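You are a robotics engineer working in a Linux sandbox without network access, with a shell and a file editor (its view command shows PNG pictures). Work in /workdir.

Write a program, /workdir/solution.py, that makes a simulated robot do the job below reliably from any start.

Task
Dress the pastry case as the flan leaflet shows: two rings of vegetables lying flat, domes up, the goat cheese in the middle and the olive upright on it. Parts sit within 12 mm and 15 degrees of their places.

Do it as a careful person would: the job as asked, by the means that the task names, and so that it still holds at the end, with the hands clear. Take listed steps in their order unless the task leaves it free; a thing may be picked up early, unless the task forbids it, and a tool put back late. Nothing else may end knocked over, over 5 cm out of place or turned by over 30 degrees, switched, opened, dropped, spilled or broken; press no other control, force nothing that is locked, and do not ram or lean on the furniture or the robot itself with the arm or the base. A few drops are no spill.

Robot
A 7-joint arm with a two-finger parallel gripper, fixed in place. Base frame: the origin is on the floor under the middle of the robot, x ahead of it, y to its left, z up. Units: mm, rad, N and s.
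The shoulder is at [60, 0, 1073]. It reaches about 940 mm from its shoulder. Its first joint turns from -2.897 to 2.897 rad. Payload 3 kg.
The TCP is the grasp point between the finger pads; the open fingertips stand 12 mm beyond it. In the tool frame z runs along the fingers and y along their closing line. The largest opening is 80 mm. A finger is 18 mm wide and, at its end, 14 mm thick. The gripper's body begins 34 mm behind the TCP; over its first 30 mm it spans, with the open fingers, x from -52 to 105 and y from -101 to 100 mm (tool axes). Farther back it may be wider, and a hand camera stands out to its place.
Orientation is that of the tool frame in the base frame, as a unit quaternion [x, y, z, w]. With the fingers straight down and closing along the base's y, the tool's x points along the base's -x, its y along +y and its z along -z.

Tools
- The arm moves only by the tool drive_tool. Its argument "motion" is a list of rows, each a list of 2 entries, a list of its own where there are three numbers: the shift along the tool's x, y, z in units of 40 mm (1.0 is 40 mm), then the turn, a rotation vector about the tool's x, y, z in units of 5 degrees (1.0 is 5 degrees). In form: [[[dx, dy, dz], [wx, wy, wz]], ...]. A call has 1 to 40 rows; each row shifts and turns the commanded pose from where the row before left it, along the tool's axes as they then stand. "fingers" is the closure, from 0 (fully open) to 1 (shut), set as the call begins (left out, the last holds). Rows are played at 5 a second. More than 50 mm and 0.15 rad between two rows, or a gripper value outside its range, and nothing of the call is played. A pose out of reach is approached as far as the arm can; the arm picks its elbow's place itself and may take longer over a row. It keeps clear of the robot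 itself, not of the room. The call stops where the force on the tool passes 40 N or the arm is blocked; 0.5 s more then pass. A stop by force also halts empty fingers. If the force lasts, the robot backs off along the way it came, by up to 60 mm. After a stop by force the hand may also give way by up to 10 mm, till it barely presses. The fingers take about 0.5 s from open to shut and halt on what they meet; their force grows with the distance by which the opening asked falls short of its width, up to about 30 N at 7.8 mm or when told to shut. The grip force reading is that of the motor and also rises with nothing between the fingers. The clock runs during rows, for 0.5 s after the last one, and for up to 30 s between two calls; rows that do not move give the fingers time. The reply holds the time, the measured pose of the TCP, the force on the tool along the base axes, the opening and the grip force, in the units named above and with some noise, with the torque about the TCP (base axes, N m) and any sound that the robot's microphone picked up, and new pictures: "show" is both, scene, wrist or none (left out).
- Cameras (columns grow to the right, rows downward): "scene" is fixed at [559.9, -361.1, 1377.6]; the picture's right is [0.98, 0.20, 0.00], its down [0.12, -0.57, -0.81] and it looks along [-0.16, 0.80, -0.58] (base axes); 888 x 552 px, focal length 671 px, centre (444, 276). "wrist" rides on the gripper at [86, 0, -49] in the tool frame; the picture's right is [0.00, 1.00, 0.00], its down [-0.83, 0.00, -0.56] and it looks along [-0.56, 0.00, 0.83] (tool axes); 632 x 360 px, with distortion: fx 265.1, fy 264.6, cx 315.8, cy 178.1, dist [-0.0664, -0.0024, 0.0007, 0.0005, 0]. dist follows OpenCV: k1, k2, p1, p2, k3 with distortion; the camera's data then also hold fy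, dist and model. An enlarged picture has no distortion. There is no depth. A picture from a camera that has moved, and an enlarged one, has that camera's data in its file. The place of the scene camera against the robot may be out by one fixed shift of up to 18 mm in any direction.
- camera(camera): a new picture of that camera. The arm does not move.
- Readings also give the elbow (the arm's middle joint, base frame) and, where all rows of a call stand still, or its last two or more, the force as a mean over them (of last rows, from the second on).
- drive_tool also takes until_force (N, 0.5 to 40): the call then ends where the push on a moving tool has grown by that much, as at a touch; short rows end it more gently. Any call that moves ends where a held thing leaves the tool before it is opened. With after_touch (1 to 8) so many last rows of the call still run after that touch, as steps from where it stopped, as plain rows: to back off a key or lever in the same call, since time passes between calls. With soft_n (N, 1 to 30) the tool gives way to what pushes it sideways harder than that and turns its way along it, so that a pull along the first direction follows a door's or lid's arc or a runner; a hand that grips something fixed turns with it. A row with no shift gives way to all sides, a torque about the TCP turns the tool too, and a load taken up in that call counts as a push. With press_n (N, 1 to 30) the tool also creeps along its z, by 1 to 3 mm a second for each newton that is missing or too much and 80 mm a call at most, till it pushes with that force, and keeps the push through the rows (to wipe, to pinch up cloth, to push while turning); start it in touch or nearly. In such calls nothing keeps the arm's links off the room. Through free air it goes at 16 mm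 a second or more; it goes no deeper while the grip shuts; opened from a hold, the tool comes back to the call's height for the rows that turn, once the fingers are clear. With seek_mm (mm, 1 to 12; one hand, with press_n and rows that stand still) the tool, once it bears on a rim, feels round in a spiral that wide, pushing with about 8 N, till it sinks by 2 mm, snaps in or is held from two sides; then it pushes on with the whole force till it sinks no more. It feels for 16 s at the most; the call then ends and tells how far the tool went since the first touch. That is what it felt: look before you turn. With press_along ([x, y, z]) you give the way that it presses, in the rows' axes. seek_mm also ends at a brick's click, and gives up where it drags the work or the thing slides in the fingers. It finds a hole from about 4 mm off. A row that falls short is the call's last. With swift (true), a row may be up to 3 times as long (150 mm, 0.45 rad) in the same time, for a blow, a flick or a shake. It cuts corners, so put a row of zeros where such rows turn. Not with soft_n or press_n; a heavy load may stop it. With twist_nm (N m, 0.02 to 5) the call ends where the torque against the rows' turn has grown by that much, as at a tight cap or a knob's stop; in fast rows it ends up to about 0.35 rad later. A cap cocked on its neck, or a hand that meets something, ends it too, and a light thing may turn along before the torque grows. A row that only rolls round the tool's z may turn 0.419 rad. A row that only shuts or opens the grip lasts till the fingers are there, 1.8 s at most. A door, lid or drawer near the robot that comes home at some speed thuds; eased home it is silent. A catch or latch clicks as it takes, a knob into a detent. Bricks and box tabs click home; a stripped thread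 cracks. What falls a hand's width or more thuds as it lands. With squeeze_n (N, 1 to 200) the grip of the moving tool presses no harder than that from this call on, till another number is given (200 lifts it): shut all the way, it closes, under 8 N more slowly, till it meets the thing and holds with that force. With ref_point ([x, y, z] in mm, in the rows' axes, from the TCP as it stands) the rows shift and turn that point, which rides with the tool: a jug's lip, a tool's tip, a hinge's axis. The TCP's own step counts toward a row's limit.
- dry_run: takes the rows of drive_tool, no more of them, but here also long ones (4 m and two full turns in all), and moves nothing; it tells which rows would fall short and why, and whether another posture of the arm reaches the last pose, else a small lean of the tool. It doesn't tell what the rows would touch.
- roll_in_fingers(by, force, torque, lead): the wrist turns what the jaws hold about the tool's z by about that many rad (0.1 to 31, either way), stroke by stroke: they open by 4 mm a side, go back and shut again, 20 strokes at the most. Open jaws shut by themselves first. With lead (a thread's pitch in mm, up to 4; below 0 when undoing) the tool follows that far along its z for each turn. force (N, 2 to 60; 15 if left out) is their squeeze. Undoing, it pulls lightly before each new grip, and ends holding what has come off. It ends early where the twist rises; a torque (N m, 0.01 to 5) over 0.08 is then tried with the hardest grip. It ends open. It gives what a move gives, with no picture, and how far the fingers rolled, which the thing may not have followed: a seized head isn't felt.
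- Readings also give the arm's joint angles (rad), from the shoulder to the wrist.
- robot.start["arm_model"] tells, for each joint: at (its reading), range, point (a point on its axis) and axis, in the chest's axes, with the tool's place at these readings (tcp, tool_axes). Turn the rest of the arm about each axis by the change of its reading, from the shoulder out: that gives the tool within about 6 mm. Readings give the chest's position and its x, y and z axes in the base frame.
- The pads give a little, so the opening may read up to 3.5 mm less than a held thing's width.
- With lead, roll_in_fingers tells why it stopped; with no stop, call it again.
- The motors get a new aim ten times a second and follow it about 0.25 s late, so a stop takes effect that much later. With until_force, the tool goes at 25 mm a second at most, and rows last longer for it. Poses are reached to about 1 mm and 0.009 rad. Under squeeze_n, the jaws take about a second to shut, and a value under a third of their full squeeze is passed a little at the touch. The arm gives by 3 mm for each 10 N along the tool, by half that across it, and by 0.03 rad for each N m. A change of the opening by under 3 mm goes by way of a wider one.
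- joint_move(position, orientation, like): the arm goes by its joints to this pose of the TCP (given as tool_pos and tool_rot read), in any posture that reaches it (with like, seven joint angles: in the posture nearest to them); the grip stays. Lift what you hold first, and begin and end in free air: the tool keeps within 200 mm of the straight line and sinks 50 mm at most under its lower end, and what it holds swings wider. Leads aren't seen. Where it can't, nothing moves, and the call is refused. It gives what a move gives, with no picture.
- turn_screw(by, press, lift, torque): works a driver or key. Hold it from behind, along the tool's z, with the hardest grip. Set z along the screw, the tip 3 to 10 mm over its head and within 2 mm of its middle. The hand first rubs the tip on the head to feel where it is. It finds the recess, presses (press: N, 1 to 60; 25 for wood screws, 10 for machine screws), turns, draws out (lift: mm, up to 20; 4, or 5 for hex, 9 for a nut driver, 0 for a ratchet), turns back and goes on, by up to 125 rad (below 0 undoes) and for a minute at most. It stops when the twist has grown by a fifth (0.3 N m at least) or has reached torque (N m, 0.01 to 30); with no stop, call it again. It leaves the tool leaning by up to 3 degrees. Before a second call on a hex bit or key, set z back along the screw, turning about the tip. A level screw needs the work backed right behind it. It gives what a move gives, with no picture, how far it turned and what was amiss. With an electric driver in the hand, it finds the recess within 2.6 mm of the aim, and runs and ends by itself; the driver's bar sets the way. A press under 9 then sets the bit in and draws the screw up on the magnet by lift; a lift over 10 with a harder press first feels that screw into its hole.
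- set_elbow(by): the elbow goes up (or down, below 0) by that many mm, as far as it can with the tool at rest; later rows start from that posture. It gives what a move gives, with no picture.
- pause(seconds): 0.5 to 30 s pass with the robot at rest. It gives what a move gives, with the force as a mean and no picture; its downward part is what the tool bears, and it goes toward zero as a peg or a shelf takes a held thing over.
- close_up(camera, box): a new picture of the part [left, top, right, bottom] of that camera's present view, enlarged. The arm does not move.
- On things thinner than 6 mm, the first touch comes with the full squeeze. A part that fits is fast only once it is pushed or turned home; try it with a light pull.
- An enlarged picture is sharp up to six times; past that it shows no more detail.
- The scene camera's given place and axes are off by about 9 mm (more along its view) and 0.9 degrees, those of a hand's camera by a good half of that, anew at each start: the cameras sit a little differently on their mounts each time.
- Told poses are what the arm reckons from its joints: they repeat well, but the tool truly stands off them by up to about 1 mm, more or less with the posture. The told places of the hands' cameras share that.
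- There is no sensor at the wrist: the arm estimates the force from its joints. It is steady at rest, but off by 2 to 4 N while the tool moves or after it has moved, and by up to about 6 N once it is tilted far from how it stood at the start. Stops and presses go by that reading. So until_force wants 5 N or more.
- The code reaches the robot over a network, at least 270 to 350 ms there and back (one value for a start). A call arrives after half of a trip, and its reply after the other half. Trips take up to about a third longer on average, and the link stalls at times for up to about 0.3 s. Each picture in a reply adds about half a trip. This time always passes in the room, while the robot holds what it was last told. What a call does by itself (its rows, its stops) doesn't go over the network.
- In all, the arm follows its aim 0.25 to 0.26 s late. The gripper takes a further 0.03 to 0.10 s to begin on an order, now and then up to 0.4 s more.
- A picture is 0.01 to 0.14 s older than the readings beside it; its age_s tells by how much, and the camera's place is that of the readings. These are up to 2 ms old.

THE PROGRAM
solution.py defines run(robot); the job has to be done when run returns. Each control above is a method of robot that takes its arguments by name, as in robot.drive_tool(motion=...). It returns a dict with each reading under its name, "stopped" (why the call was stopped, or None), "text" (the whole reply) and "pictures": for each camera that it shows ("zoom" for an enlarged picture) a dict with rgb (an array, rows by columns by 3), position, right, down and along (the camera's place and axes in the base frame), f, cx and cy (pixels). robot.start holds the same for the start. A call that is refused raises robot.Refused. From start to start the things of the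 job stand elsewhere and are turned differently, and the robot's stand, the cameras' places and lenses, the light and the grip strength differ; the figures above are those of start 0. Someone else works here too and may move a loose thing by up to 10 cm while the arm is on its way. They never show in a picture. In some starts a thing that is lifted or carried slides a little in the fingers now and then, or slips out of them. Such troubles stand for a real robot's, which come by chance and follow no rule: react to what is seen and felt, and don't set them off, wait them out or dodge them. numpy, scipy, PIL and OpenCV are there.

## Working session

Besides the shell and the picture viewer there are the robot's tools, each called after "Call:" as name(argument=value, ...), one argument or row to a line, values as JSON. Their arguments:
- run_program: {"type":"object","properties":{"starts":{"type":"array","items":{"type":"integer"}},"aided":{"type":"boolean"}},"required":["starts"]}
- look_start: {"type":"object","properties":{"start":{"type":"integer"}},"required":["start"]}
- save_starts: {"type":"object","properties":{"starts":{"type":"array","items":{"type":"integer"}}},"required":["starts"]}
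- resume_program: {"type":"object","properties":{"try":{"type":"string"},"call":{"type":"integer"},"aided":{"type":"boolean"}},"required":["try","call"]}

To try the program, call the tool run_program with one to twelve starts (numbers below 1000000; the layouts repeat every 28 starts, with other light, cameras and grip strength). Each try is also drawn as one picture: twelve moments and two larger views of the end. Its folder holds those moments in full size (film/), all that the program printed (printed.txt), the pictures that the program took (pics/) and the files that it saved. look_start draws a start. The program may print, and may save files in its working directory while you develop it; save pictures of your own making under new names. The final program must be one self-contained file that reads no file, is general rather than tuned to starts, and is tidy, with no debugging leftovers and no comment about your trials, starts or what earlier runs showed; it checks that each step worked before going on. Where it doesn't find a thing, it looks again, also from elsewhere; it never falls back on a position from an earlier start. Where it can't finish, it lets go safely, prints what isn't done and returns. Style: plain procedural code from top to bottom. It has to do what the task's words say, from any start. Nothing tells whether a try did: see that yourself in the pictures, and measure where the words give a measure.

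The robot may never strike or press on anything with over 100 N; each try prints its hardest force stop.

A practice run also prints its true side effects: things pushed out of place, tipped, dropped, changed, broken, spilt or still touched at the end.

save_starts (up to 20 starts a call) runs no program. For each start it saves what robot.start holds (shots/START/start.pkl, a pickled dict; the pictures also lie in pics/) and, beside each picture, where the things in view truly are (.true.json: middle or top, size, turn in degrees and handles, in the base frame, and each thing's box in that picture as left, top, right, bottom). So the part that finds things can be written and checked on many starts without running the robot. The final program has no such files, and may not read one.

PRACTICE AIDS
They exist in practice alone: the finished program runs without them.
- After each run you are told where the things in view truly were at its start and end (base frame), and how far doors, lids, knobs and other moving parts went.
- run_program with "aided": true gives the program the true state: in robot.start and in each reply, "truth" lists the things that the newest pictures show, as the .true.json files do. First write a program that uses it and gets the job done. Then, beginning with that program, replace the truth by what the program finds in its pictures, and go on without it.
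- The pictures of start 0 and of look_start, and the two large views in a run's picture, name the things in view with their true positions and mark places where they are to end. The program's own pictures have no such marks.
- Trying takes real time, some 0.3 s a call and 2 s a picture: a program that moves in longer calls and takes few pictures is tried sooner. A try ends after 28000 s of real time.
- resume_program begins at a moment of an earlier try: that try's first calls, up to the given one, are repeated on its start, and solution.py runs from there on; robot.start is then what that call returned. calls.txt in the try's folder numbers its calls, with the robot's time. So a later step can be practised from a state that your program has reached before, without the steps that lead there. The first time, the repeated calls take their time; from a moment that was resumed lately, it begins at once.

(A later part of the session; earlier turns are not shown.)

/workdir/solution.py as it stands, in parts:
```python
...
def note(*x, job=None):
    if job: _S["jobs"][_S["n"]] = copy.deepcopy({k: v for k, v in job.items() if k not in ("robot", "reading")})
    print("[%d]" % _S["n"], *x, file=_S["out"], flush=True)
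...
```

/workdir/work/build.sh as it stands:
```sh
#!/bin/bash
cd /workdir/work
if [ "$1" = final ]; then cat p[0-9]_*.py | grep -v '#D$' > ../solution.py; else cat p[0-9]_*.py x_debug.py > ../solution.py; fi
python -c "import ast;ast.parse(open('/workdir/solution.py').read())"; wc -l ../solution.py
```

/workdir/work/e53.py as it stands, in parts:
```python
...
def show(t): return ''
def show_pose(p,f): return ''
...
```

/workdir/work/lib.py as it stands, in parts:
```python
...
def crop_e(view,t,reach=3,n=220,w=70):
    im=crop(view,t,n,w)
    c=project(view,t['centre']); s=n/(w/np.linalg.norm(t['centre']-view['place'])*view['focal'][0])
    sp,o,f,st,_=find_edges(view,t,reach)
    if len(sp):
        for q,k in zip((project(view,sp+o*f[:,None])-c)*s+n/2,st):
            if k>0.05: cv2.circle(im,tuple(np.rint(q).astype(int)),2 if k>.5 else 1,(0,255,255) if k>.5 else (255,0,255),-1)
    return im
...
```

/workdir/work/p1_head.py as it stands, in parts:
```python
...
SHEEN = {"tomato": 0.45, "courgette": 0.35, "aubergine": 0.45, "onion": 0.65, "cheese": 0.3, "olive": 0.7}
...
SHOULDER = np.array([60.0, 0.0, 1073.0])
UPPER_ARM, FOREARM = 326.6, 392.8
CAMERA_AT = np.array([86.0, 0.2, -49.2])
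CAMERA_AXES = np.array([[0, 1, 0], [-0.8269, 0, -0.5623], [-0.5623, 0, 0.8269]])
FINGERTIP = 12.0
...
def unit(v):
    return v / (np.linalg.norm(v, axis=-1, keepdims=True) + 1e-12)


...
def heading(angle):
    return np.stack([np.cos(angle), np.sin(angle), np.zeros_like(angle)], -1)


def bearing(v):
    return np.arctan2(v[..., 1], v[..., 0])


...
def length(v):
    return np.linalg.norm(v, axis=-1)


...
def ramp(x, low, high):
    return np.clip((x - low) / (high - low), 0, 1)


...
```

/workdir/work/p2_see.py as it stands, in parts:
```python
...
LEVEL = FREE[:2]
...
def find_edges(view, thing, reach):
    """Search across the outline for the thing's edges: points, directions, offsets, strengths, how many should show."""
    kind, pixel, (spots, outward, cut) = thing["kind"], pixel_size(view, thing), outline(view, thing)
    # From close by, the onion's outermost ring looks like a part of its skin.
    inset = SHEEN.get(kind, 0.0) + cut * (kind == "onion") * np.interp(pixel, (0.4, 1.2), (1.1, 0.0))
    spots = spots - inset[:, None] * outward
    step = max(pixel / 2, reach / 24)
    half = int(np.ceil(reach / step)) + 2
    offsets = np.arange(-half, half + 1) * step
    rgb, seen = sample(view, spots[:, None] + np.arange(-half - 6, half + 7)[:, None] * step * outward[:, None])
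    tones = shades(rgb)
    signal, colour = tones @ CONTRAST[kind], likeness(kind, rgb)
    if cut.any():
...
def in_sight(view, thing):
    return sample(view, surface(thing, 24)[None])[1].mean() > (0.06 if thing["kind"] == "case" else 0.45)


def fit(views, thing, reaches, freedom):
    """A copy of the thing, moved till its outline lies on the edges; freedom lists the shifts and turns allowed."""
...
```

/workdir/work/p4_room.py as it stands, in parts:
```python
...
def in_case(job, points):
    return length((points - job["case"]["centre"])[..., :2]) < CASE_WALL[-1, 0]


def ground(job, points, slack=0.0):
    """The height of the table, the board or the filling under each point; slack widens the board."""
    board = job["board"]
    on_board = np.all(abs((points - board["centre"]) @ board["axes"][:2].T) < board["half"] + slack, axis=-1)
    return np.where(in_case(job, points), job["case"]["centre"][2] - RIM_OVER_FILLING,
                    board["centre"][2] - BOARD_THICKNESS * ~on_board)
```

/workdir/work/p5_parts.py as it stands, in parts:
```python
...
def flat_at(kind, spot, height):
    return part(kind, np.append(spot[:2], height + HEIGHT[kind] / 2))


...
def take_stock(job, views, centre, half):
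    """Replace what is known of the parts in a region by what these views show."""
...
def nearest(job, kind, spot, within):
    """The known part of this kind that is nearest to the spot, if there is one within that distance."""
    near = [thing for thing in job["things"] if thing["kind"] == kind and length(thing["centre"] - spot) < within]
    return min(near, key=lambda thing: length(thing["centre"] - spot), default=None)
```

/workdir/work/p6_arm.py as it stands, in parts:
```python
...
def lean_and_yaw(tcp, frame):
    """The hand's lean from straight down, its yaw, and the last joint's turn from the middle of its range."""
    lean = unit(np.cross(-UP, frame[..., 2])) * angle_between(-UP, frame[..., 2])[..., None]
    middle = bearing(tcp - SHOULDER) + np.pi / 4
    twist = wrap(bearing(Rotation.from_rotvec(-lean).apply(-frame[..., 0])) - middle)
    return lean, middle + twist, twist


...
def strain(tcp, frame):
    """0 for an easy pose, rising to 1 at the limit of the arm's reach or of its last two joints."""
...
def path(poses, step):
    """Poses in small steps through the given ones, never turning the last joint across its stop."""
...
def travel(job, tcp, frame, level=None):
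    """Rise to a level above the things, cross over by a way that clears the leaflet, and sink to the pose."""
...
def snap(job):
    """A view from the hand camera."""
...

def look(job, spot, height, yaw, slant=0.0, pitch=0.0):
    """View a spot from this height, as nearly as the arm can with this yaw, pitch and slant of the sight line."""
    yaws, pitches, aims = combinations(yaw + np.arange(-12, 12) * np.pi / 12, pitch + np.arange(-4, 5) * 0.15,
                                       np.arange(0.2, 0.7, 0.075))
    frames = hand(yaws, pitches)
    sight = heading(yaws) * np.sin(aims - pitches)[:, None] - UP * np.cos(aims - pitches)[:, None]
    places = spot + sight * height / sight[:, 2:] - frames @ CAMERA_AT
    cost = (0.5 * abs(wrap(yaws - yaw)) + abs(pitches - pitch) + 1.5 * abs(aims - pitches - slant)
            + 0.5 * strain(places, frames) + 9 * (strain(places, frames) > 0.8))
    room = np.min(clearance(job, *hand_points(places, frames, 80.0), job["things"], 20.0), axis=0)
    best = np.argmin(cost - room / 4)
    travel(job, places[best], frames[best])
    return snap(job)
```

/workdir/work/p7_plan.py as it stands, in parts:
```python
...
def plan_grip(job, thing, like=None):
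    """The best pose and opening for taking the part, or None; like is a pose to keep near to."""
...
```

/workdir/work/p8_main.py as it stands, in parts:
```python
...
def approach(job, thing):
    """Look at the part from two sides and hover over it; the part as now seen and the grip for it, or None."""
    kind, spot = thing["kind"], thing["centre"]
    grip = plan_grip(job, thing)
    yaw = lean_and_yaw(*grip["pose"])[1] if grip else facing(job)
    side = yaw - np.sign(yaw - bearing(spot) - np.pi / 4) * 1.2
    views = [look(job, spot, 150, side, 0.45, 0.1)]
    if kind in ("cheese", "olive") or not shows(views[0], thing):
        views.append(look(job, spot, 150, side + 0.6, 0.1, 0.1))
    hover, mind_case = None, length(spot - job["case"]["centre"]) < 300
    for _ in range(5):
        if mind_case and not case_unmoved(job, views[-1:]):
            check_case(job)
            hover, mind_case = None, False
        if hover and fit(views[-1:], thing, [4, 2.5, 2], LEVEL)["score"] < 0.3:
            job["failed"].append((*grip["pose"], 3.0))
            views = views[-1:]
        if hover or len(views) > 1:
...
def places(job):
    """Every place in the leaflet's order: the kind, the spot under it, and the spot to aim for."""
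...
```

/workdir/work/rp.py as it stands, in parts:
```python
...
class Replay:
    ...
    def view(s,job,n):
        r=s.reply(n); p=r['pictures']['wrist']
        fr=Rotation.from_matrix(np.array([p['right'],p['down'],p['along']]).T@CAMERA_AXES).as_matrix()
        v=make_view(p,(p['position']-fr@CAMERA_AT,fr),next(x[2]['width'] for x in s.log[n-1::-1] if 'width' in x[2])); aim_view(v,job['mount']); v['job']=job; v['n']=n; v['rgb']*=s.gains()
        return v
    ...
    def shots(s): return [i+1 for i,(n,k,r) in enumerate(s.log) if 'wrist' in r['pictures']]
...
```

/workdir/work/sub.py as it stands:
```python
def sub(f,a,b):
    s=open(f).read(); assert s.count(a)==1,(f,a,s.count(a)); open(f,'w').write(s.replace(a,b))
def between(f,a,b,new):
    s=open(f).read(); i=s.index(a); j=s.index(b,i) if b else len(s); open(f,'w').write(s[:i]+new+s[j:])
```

```bash
cd /workdir/work; cat > e17.py <<'E'
from rp import *
R=Replay('029_start17')
print([n for n in R.shots() if 352<=n<=400])
job=R.job(378); job['leaflet']=job['leaflet']
t=nearest(job,'onion',np.array([872,315,759.]),20)
rows=[]
for n in [n for n in R.shots() if 372<=n<=384]:
    v=R.view(job,n)
    if not in_sight(v,t): print(n,'not in sight'); continue
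    f=fit([v],t,[4,2.5,2],LEVEL); s=unit(t['centre']-v['place'])
    print(n,v['place'],'slant %.2f'%np.arccos(-s[2]),show(f), show_pose(*v['tool']))
    rows.append(crop_e(v,f,3,300,60))
cv2.imwrite('/tmp/e17.png',np.hstack(rows))
for ns in ([379,381],[379,381,383],[373,383],[375,383],[377,383],[373,379,383],[375,379,383]):
    j=dict(job,things=[dict(x) for x in job['things']]); vs=[R.view(j,n) for n in ns]
    take_stock(j,vs,t['centre'],(75,75)); x=nearest(j,'onion',t['centre'],25); print(ns,x and show(x))
E
python e17.py
```

```text
[352, 354, 356, 358, 369, 371, 373, 375, 377, 379, 381, 383, 385, 387, 389, 391, 393, 395, 397, 399]
373 [ 679.49  363.04 1003.17] slant 0.68 oni(872,315,758.9|0|0.90) yaw -12 lean 9 strain 0.1
375 [ 763.65  135.2  1002.78] slant 0.71 oni(873,315,758.9|0|0.88) yaw 62 lean 9 strain 0.0
377 [ 853.65  329.91 1002.57] slant 0.10 oni(872,316,758.9|0|0.76) yaw 167 lean 17 strain 0.0
379 [872.19 318.22 921.41] slant 0.02 oni(872,316,758.9|0|0.44) yaw 179 lean 14 strain 0.0
381 [883.25 318.45 920.81] slant 0.07 oni(872,316,758.9|0|0.28) yaw 183 lean 14 strain 0.2
383 [894.91 339.18 933.45] slant 0.19 oni(873,316,758.9|0|0.61) yaw 191 lean 38 strain 0.3
[379, 381] oni(872,315,768.7|9|0.73)
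[379, 381, 383] oni(873,316,758.9|0|0.62)
[373, 383] oni(872,315,758.9|0|0.71)
[375, 383] oni(873,315,758.9|0|0.75)
[377, 383] oni(872,316,758.9|0|0.67)
[373, 379, 383] oni(872,315,758.9|0|0.71)
[375, 379, 383] oni(873,315,758.9|0|0.75)
```

View /tmp/e17.png

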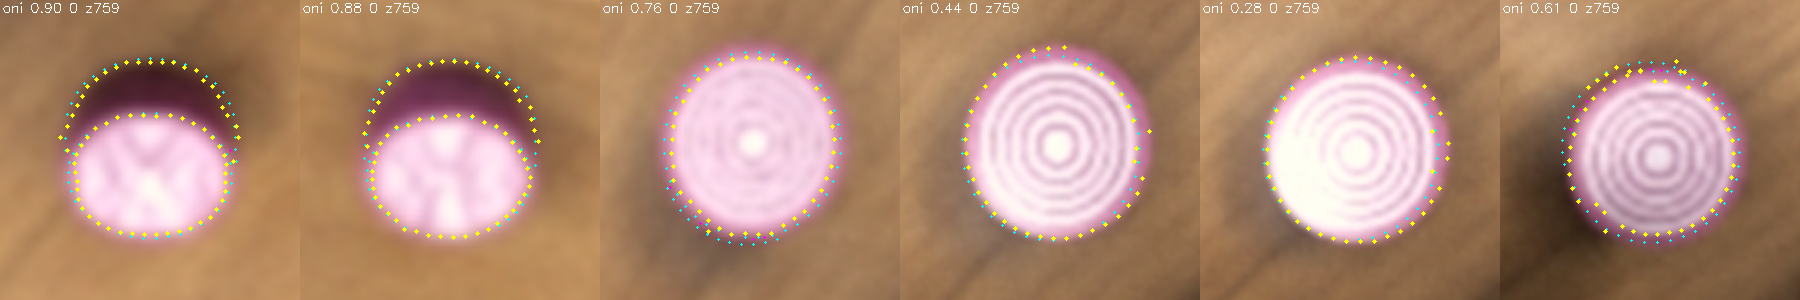

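```bash
cd /workdir/work; cp -r /workdir/work /tmp/work_bak_0615 2>/dev/null; cat > e18.py <<'E'
from rp import *
import lib,sys
src=open('p2_see.py').read()
old='inset = SHEEN.get(kind, 0.0) + cut * (kind == "onion") * np.interp(pixel, (0.4, 1.2), (1.1, 0.0))'
for name,new in (('old',old),('ramp .05-.35',old+' * ramp(length(np.cross(unit(thing["centre"] - view["place"]), thing["axis"])), 0.05, 0.35)'),
                 ('neg',old.replace('np.interp(pixel, (0.4, 1.2), (1.1, 0.0))','np.interp(pixel, (0.4, 1.2), (1.1, 0.0)) * np.interp(length(np.cross(unit(thing["centre"] - view["place"]), thing["axis"])), (0.1, 0.4), (-0.5, 1))'))):
    exec(src.replace(old,new),vars(lib))
    print('==',name)
    for run,groups in (('029_start17',[((867,326,758.9),260,[261,263]),((883,227,770.9),296,[297,299]),((890,209,770.9),333,[334,336]),((867,326,758.9),353,[354,356]),((867,326,758.9),353,[354,356,358]),((872,315,758.9),378,[379,381]),((872,315,758.9),378,[383]),((872,315,758.9),518,[519,521,523])]),
                       ('029_start45',[((869,326,759.1),279,[280,282]),((869,326,759.1),279,[280,282,284]),((870,326,759.1),300,[301,303]),((884,227,771),338,[339,341])])):
        R=Replay(run)
        for c,n0,ns in groups:
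            job=R.job(n0); t=nearest(job,'onion',np.array(c,float),20); vs=[R.view(job,n) for n in ns]
            sc=[(np.arccos(-unit(t['centre']-v['place'])[2]),lib.fit([v],t,[4,2.5,2],LEVEL)['score']) for v in vs]
            lib.take_stock(job,vs,t['centre'],(75,75)); x=nearest(job,'onion',t['centre'],25)
            print(run[-2:],ns,' '.join('%.2f:%.2f'%s for s in sc),x and show(x))
E
python e18.py
```

```text
== old
17 [261, 263] 0.02:0.31 0.07:0.04 None
17 [297, 299] 0.14:0.58 0.22:0.55 oni(883,227,779.8|17|0.84)
17 [334, 336] 0.07:0.60 0.21:0.64 oni(891,209,777.3|16|0.70)
17 [354, 356] 0.01:0.37 0.08:0.04 oni(867,326,768.5|9|0.67)
17 [354, 356, 358] 0.01:0.37 0.08:0.04 0.21:0.58 oni(867,326,758.9|0|0.59)
17 [379, 381] 0.02:0.44 0.07:0.28 oni(872,315,768.7|9|0.73)
17 [383] 0.19:0.61 oni(873,316,758.9|0|0.62)
17 [519, 521, 523] 0.02:0.44 0.07:0.36 0.21:0.66 oni(873,316,758.9|0|0.66)
45 [280, 282] 0.05:0.42 0.05:0.56 oni(869,327,776.1|0|0.75)
45 [280, 282, 284] 0.05:0.42 0.05:0.56 0.25:0.70 oni(869,326,759.1|0|0.59)
45 [301, 303] 0.05:0.51 0.28:0.69 oni(870,326,759.1|0|0.61)
45 [339, 341] 0.18:0.64 0.27:0.71 oni(884,227,771.1|0|0.68)
== ramp .05-.35
17 [261, 263] 0.02:0.32 0.07:0.26 oni(867,326,768.9|9|0.72)
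17 [297, 299] 0.14:0.75 0.22:0.66 oni(883,228,770.9|0|0.69)
17 [334, 336] 0.07:0.83 0.21:0.64 oni(890,209,777.3|15|0.76)
17 [354, 356] 0.01:0.32 0.08:0.27 oni(867,326,767.9|10|0.70)
17 [354, 356, 358] 0.01:0.32 0.08:0.27 0.21:0.63 oni(867,327,758.9|0|0.64)
17 [379, 381] 0.02:0.66 0.07:0.28 oni(872,316,758.9|0|0.67)
17 [383] 0.19:0.67 oni(873,316,758.9|0|0.67)
17 [519, 521, 523] 0.02:0.71 0.07:0.30 0.21:0.69 oni(873,316,758.9|0|0.65)
45 [280, 282] 0.05:0.76 0.05:0.82 oni(868,327,759.1|0|0.79)
45 [280, 282, 284] 0.05:0.76 0.05:0.82 0.25:0.67 oni(868,327,759.1|0|0.71)
45 [301, 303] 0.05:0.80 0.28:0.69 oni(870,327,759.1|0|0.65)
45 [339, 341] 0.18:0.69 0.27:0.70 oni(885,228,771.1|0|0.69)
== neg
17 [261, 263] 0.02:0.55 0.07:0.54 oni(867,326,758.9|0|0.55)
17 [297, 299] 0.14:0.75 0.22:0.72 oni(883,228,770.9|0|0.73)
17 [334, 336] 0.07:0.78 0.21:0.66 oni(890,209,776.8|16|0.77)
17 [354, 356] 0.01:0.59 0.08:0.56 oni(867,325,758.9|0|0.59)
17 [354, 356, 358] 0.01:0.59 0.08:0.56 0.21:0.73 oni(867,326,758.9|0|0.59)
17 [379, 381] 0.02:0.60 0.07:0.57 oni(872,315,758.9|0|0.58)
17 [383] 0.19:0.73 oni(873,316,758.9|0|0.72)
17 [519, 521, 523] 0.02:0.59 0.07:0.61 0.21:0.76 oni(873,315,758.9|0|0.52)
45 [280, 282] 0.05:0.74 0.05:0.76 oni(868,327,759.1|0|0.76)
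45 [280, 282, 284] 0.05:0.74 0.05:0.76 0.25:0.66 oni(868,327,759.1|0|0.68)
45 [301, 303] 0.05:0.78 0.28:0.70 oni(870,327,759.1|0|0.67)
45 [339, 341] 0.18:0.70 0.27:0.72 oni(885,228,771.1|0|0.69)
```

```bash
cd /workdir/work; cat > e20.py <<'E'
from rp import *
import lib
src=open('p6_arm.py').read()
R=Replay('029_start17'); job=R.job(42); job['things']=[]
def choose(extra):
    s=src[src.index('def look('):]
    s=s.replace('    travel(job, places[best], frames[best])\n    return snap(job)','    return (aims-pitches)[best],yaws[best],pitches[best],room[best],strain(places,frames)[best]')
    s=s.replace('+ 0.5 * strain(places, frames)',extra+'+ 0.5 * strain(places, frames)')
    d=dict(vars(lib)); exec(s,d); return d['look']
L0,L1=choose(''),choose('+ 5 * np.maximum(0.7 * slant - aims + pitches, 0)')
for x,y in [(803,162),(830,180),(850,200),(870,215),(883,227),(867,326),(830,330),(800,360),(711,457),(622,548),(560,602),(489,622),(384,656),(131,505),(677,9),(755,79)]:
    p=np.array([x,y,0.]); t=flat_at('onion',p,ground(job,p)); spot=t['centre']
    g=plan_grip(job,t)
    yaw=lean_and_yaw(*g['pose'])[1]; side=yaw-np.sign(yaw-bearing(spot)-np.pi/4)*1.2
    f=lambda r:'slant %.2f yaw %4.0f pitch %5.2f room %2.0f st %.1f'%(r[0],np.degrees(r[1]),*r[2:])
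    print(x,y,'%.0f'%length(spot-SHOULDER),show_pose(*g['pose']),'|',f(L0(job,spot,150,side,.45,.1)),'|',f(L1(job,spot,150,side,.45,.1)))
E
python e20.py; grep -n -A3 "^CALIBRATION_VIEWS" p*.py
cat > e21.py <<'E'
from rp import *
import lib,glob
src=open('p2_see.py').read()
old='np.interp(pixel, (0.4, 1.2), (1.1, 0.0))'
new=old+' * np.interp(length(np.cross(unit(thing["centre"] - view["place"]), thing["axis"])), (0.1, 0.4), (-0.5, 1))'
out=[]
for run in sorted(os.path.basename(r) for r in glob.glob('/workdir/runs/026_*')+glob.glob('/workdir/runs/022_*')):
    if '170' in run and '022' in run: continue
    try: R=Replay(run); R.job(100)
    except Exception as e: print(run,e); continue
    ks=sorted(R.jobs)[-3:]; res=[]
    for k in ks:
        job=R.job(k); ns=[n for n in R.shots() if n<=k][-3:]
        for n in ns:
            v=R.view(job,n)
            if v['width']<70 or not 240<v['place'][2]-771<260: continue
            for t in job['things']:
                if t['kind']=='onion' and in_case(job,t['centre']): res.append((v,t))
    sc=[]
    for s in (src,src.replace(old,new)):
        exec(s,vars(lib)); sc.append([lib.fit([v],t,[4,2.5,2],LEVEL) for v,t in res])
    if res: print(run,len(res),'old mean %.2f min %.2f'%(np.mean([f['score'] for f in sc[0]]),np.min([f['score'] for f in sc[0]])),'new mean %.2f min %.2f'%(np.mean([f['score'] for f in sc[1]]),np.min([f['score'] for f in sc[1]])),'shift %.2f'%max(length(a['centre']-b['centre']) for a,b in zip(*sc)))
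E
timeout 300 python e21.py
```

```text
803 162 818 yaw 112 lean 0 strain 0.0 | slant 0.55 yaw   44 pitch  0.10 room 20 st 0.0 | slant 0.55 yaw   44 pitch  0.10 room 20 st 0.0
830 180 846 yaw 180 lean 8 strain 0.1 | slant 0.40 yaw  141 pitch  0.10 room 20 st 0.0 | slant 0.40 yaw  141 pitch  0.10 room 20 st 0.0
850 200 869 yaw 180 lean 16 strain 0.1 | slant 0.40 yaw  156 pitch  0.25 room 20 st 0.1 | slant 0.40 yaw  156 pitch  0.25 room 20 st 0.1
870 215 891 yaw 180 lean 24 strain 0.2 | slant 0.18 yaw  156 pitch  0.25 room 20 st 0.0 | slant 0.33 yaw  171 pitch  0.25 room 20 st 0.3
883 227 906 yaw 180 lean 32 strain 0.2 | slant 0.18 yaw  171 pitch  0.25 room 20 st 0.1 | slant 0.33 yaw  171 pitch  0.25 room 20 st 0.8
867 326 925 yaw 202 lean 32 strain 0.7 | slant 0.03 yaw  179 pitch  0.25 room 20 st 0.0 | slant 0.25 yaw  179 pitch  0.40 room 20 st 0.6
830 330 895 yaw 202 lean 16 strain 0.8 | slant 0.25 yaw  179 pitch  0.25 room 20 st 0.0 | slant 0.33 yaw  179 pitch  0.25 room 20 st 0.3
800 360 881 yaw 202 lean 16 strain 0.4 | slant 0.25 yaw  179 pitch  0.10 room 20 st 0.0 | slant 0.33 yaw  164 pitch  0.25 room 20 st 0.2
711 457 855 yaw 202 lean 8 strain 0.2 | slant 0.40 yaw  164 pitch  0.10 room 20 st 0.2 | slant 0.40 yaw  164 pitch  0.10 room 20 st 0.2
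622 548 845 yaw 195 lean 8 strain 0.0 | slant 0.48 yaw  126 pitch  0.10 room 20 st 0.7 | slant 0.48 yaw  126 pitch  0.10 room 20 st 0.7
560 602 843 yaw 202 lean 8 strain 0.0 | slant 0.48 yaw  134 pitch  0.10 room 20 st 0.6 | slant 0.48 yaw  134 pitch  0.10 room 20 st 0.6
489 622 814 yaw 112 lean 0 strain 0.0 | slant 0.55 yaw   44 pitch  0.10 room 20 st 0.0 | slant 0.55 yaw   44 pitch  0.10 room 20 st 0.0
384 656 792 yaw 112 lean 0 strain 0.0 | slant 0.48 yaw   44 pitch  0.10 room 20 st 0.0 | slant 0.48 yaw   44 pitch  0.10 room 20 st 0.0
131 505 599 yaw 53 lean 0 strain 0.0 | slant 0.48 yaw  121 pitch  0.10 room 20 st 0.0 | slant 0.48 yaw  121 pitch  0.10 room 20 st 0.0
677 9 687 yaw 112 lean 0 strain 0.0 | slant 0.48 yaw   44 pitch  0.10 room 20 st 0.0 | slant 0.48 yaw   44 pitch  0.10 room 20 st 0.0
755 79 762 yaw 113 lean 0 strain 0.0 | slant 0.48 yaw   44 pitch  0.10 room 20 st 0.0 | slant 0.48 yaw   44 pitch  0.10 room 20 st 0.0
p3_cal.py:6:CALIBRATION_VIEWS = ((300, 0.0, 0.0, 0.3), (140, -1.4, 0.5, 0.0), (200, -1.4, -0.2, 0.75),
p3_cal.py-7-                     (200, 0.1, -0.2, 0.75), (200, 1.6, -0.2, 0.75), (140, 1.6, 0.5, 0.0))
p3_cal.py-8-
p3_cal.py-9-
022_start168 9 old mean 0.75 min 0.30 new mean 0.71 min 0.31 shift 0.54
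022_start169 9 old mean 0.77 min 0.41 new mean 0.74 min 0.40 shift 0.81
022_start172 9 old mean 0.85 min 0.70 new mean 0.75 min 0.40 shift 0.40
022_start173 9 old mean 0.76 min 0.14 new mean 0.71 min 0.14 shift 0.73
022_start174 9 old mean 0.81 min 0.58 new mean 0.76 min 0.45 shift 0.35
022_start175 9 old mean 0.67 min 0.00 new mean 0.67 min 0.00 shift 0.53
022_start176 9 old mean 0.79 min 0.56 new mean 0.73 min 0.49 shift 0.57
022_start177 9 old mean 0.80 min 0.50 new mean 0.75 min 0.41 shift 1.05
022_start178 9 old mean 0.77 min 0.31 new mean 0.74 min 0.31 shift 0.54
022_start181 9 old mean 0.74 min 0.41 new mean 0.71 min 0.37 shift 0.56
026_start170 9 old mean 0.59 min 0.00 new mean 0.58 min 0.00 shift 0.77
026_start200 9 old mean 0.80 min 0.57 new mean 0.75 min 0.43 shift 0.45
026_start209 9 old mean 0.75 min 0.30 new mean 0.73 min 0.34 shift 0.62
026_start229 9 old mean 0.74 min 0.24 new mean 0.73 min 0.29 shift 0.57
026_start230 15 old mean 0.80 min 0.00 new mean 0.79 min 0.00 shift 0.25
026_start233 12 old mean 0.82 min 0.43 new mean 0.79 min 0.36 shift 0.41
026_start261 9 old mean 0.79 min 0.51 new mean 0.74 min 0.44 shift 0.32
026_start285 9 old mean 0.78 min 0.40 new mean 0.75 min 0.35 shift 0.69
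026_start310 9 old mean 0.64 min 0.02 new mean 0.64 min 0.02 shift 0.86
026_start312 9 old mean 0.69 min 0.00 new mean 0.67 min 0.00 shift 0.57
026_start93 9 old mean 0.76 min 0.40 new mean 0.72 min 0.38 shift 0.47
```

```bash
cd /workdir/work; cat > e22.py <<'E'
exec(open('e20.py').read().split('for x,y in')[0])
for x,y in [(830,180),(850,200),(870,215),(883,227),(867,326),(830,330),(800,360),(711,457),(900,300)]:
    p=np.array([x,y,0.]); t=flat_at('onion',p,ground(job,p)); spot=t['centre']
    g=plan_grip(job,t)
    f=lambda r:'slant %.2f yaw %4.0f pitch %5.2f room %2.0f st %.1f'%(r[0],np.degrees(r[1]),*r[2:])
    print(x,y,'%.0f'%length(spot-SHOULDER),g and show_pose(*g['pose']),'|',f(L0(job,spot,150,bearing(spot),.45,.1)),'|',f(L0(job,spot,150,bearing(spot)+0.6,.45,.1)),'|',f(L0(job,spot,150,bearing(spot)+0.6,.1,.1)))
for d in (925,930,935,940,945):
    for z in (750,762):
        r=np.sqrt(d*d-(1073-z-8.5)**2); t=flat_at('onion',SHOULDER+r*heading(0.4 if z==750 else 0.2),z); 
        t['centre'][2]=ground(job,t['centre'])+8.5
        g=plan_grip(job,t); print(d,t['centre'],g and (show_pose(*g['pose']),g['cost']))
E
python e22.py
```

```text
830 180 846 yaw 180 lean 8 strain 0.1 | slant 0.47 yaw   12 pitch -0.20 room 20 st 0.0 | slant 0.47 yaw   47 pitch -0.20 room 20 st 0.1 | slant 0.10 yaw  122 pitch  0.10 room 20 st 0.0
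850 200 869 yaw 180 lean 16 strain 0.1 | slant 0.70 yaw   13 pitch -0.05 room 20 st 0.0 | slant 0.55 yaw   48 pitch -0.35 room 20 st 0.0 | slant 0.10 yaw  138 pitch  0.10 room 20 st 0.1
870 215 891 yaw 180 lean 24 strain 0.2 | slant 0.70 yaw   14 pitch -0.20 room 20 st 0.0 | slant 0.78 yaw   48 pitch -0.20 room 20 st 0.0 | slant 0.10 yaw  153 pitch  0.10 room 20 st 0.3
883 227 906 yaw 180 lean 32 strain 0.2 | slant 0.78 yaw   14 pitch -0.20 room 20 st 0.0 | slant 0.85 yaw   49 pitch -0.20 room 20 st 0.0 | slant 0.10 yaw  169 pitch  0.25 room 20 st 0.0
867 326 925 yaw 202 lean 32 strain 0.7 | slant 0.85 yaw   21 pitch -0.20 room 20 st 0.0 | slant 0.85 yaw   55 pitch -0.20 room 20 st 0.2 | slant 0.03 yaw  175 pitch  0.25 room 20 st 0.1
830 330 895 yaw 202 lean 16 strain 0.8 | slant 0.70 yaw   22 pitch -0.20 room 20 st 0.0 | slant 0.78 yaw   56 pitch -0.20 room 20 st 0.0 | slant 0.10 yaw  176 pitch  0.10 room 20 st 0.0
800 360 881 yaw 202 lean 16 strain 0.4 | slant 0.62 yaw   24 pitch -0.20 room 20 st 0.0 | slant 0.55 yaw   59 pitch -0.35 room 20 st 0.1 | slant 0.10 yaw  164 pitch  0.10 room 20 st 0.0
711 457 855 yaw 202 lean 8 strain 0.2 | slant 0.62 yaw   33 pitch -0.05 room 20 st 0.0 | slant 0.62 yaw   67 pitch -0.05 room 20 st 0.1 | slant 0.10 yaw  142 pitch  0.10 room 20 st 0.2
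900 300 946 None | slant 0.85 yaw   18 pitch -0.20 room 20 st 0.2 | slant 0.93 yaw   53 pitch -0.35 room 20 st 0.0 | slant -0.05 yaw  188 pitch  0.25 room 20 st 0.1
925 [861.22 338.75 758.94] ('yaw 202 lean 32 strain 0.7', np.float64(2.2702323466598835))
925 [916.71 173.66 758.94] None
930 [866.12 340.82 758.94] ('yaw 202 lean 32 strain 0.9', np.float64(2.753013153934221))
930 [921.9  174.72 758.94] None
935 [871.01 342.89 758.94] ('yaw 202 lean 40 strain 0.7', np.float64(3.490817373125683))
935 [927.08 175.77 758.94] None
940 [875.9  344.96 758.94] ('yaw 202 lean 40 strain 0.9', np.float64(3.9675954017213297))
940 [932.26 176.82 758.94] None
945 [880.79 347.02 758.94] ('yaw 202 lean 40 strain 1.0', np.float64(9.585528746568585))
945 [937.43 177.86 758.94] None
```

```bash
cd /workdir/work; python - <<'E'
from sub import sub
sub('p8_main.py','''    side = yaw - np.sign(yaw - bearing(spot) - np.pi / 4) * 1.2
''','''    side = yaw - np.sign(yaw - bearing(spot) - np.pi / 4) * 1.2
    if length(spot - SHOULDER) > LONG_REACH:
        # So far out, only a look from the robot's side is slanted enough to show the part's height.
        side = bearing(spot)
''')
sub('p1_head.py','''UPPER_ARM, FOREARM = 326.6, 392.8
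''','''UPPER_ARM, FOREARM = 326.6, 392.8
LONG_REACH = 875.0
''')
E
./build.sh final; diff /tmp/solution_0505.py ../solution.py; python -m pyflakes ../solution.py 2>&1 | head; python -c "import ast;ast.parse(open('/workdir/solution.py').read())"; grep -c "note(\|#D\|open(" ../solution.py; cp ../solution.py /tmp/solution_0620.py; ls ../runs | sed 's/.*start//' | sort -n | uniq | tr '\n' ' '
```

```text
1557 ../solution.py
63a64
> LONG_REACH = 875.0
1313a1315,1317
>     if length(spot - SHOULDER) > LONG_REACH:
>         # So far out, only a look from the robot's side is slanted enough to show the part's height.
>         side = bearing(spot)
1517a1522
>         job["failed"].append((thing["centre"], np.eye(3), 0.0))
python3.13: No module named pyflakes
0
0 1 2 3 4 5 6 7 8 9 10 11 12 13 14 15 16 17 18 19 20 21 22 23 24 25 36 37 39 40 41 45 63 68 84 88 90 91 93 94 112 113 114 115 116 117 118 119 141 142 143 145 146 147 148 149 150 151 152 153 168 169 170 171 172 173 174 175 176 177 178 181 198 200 209 229 230 233 261 285 310 312 
```

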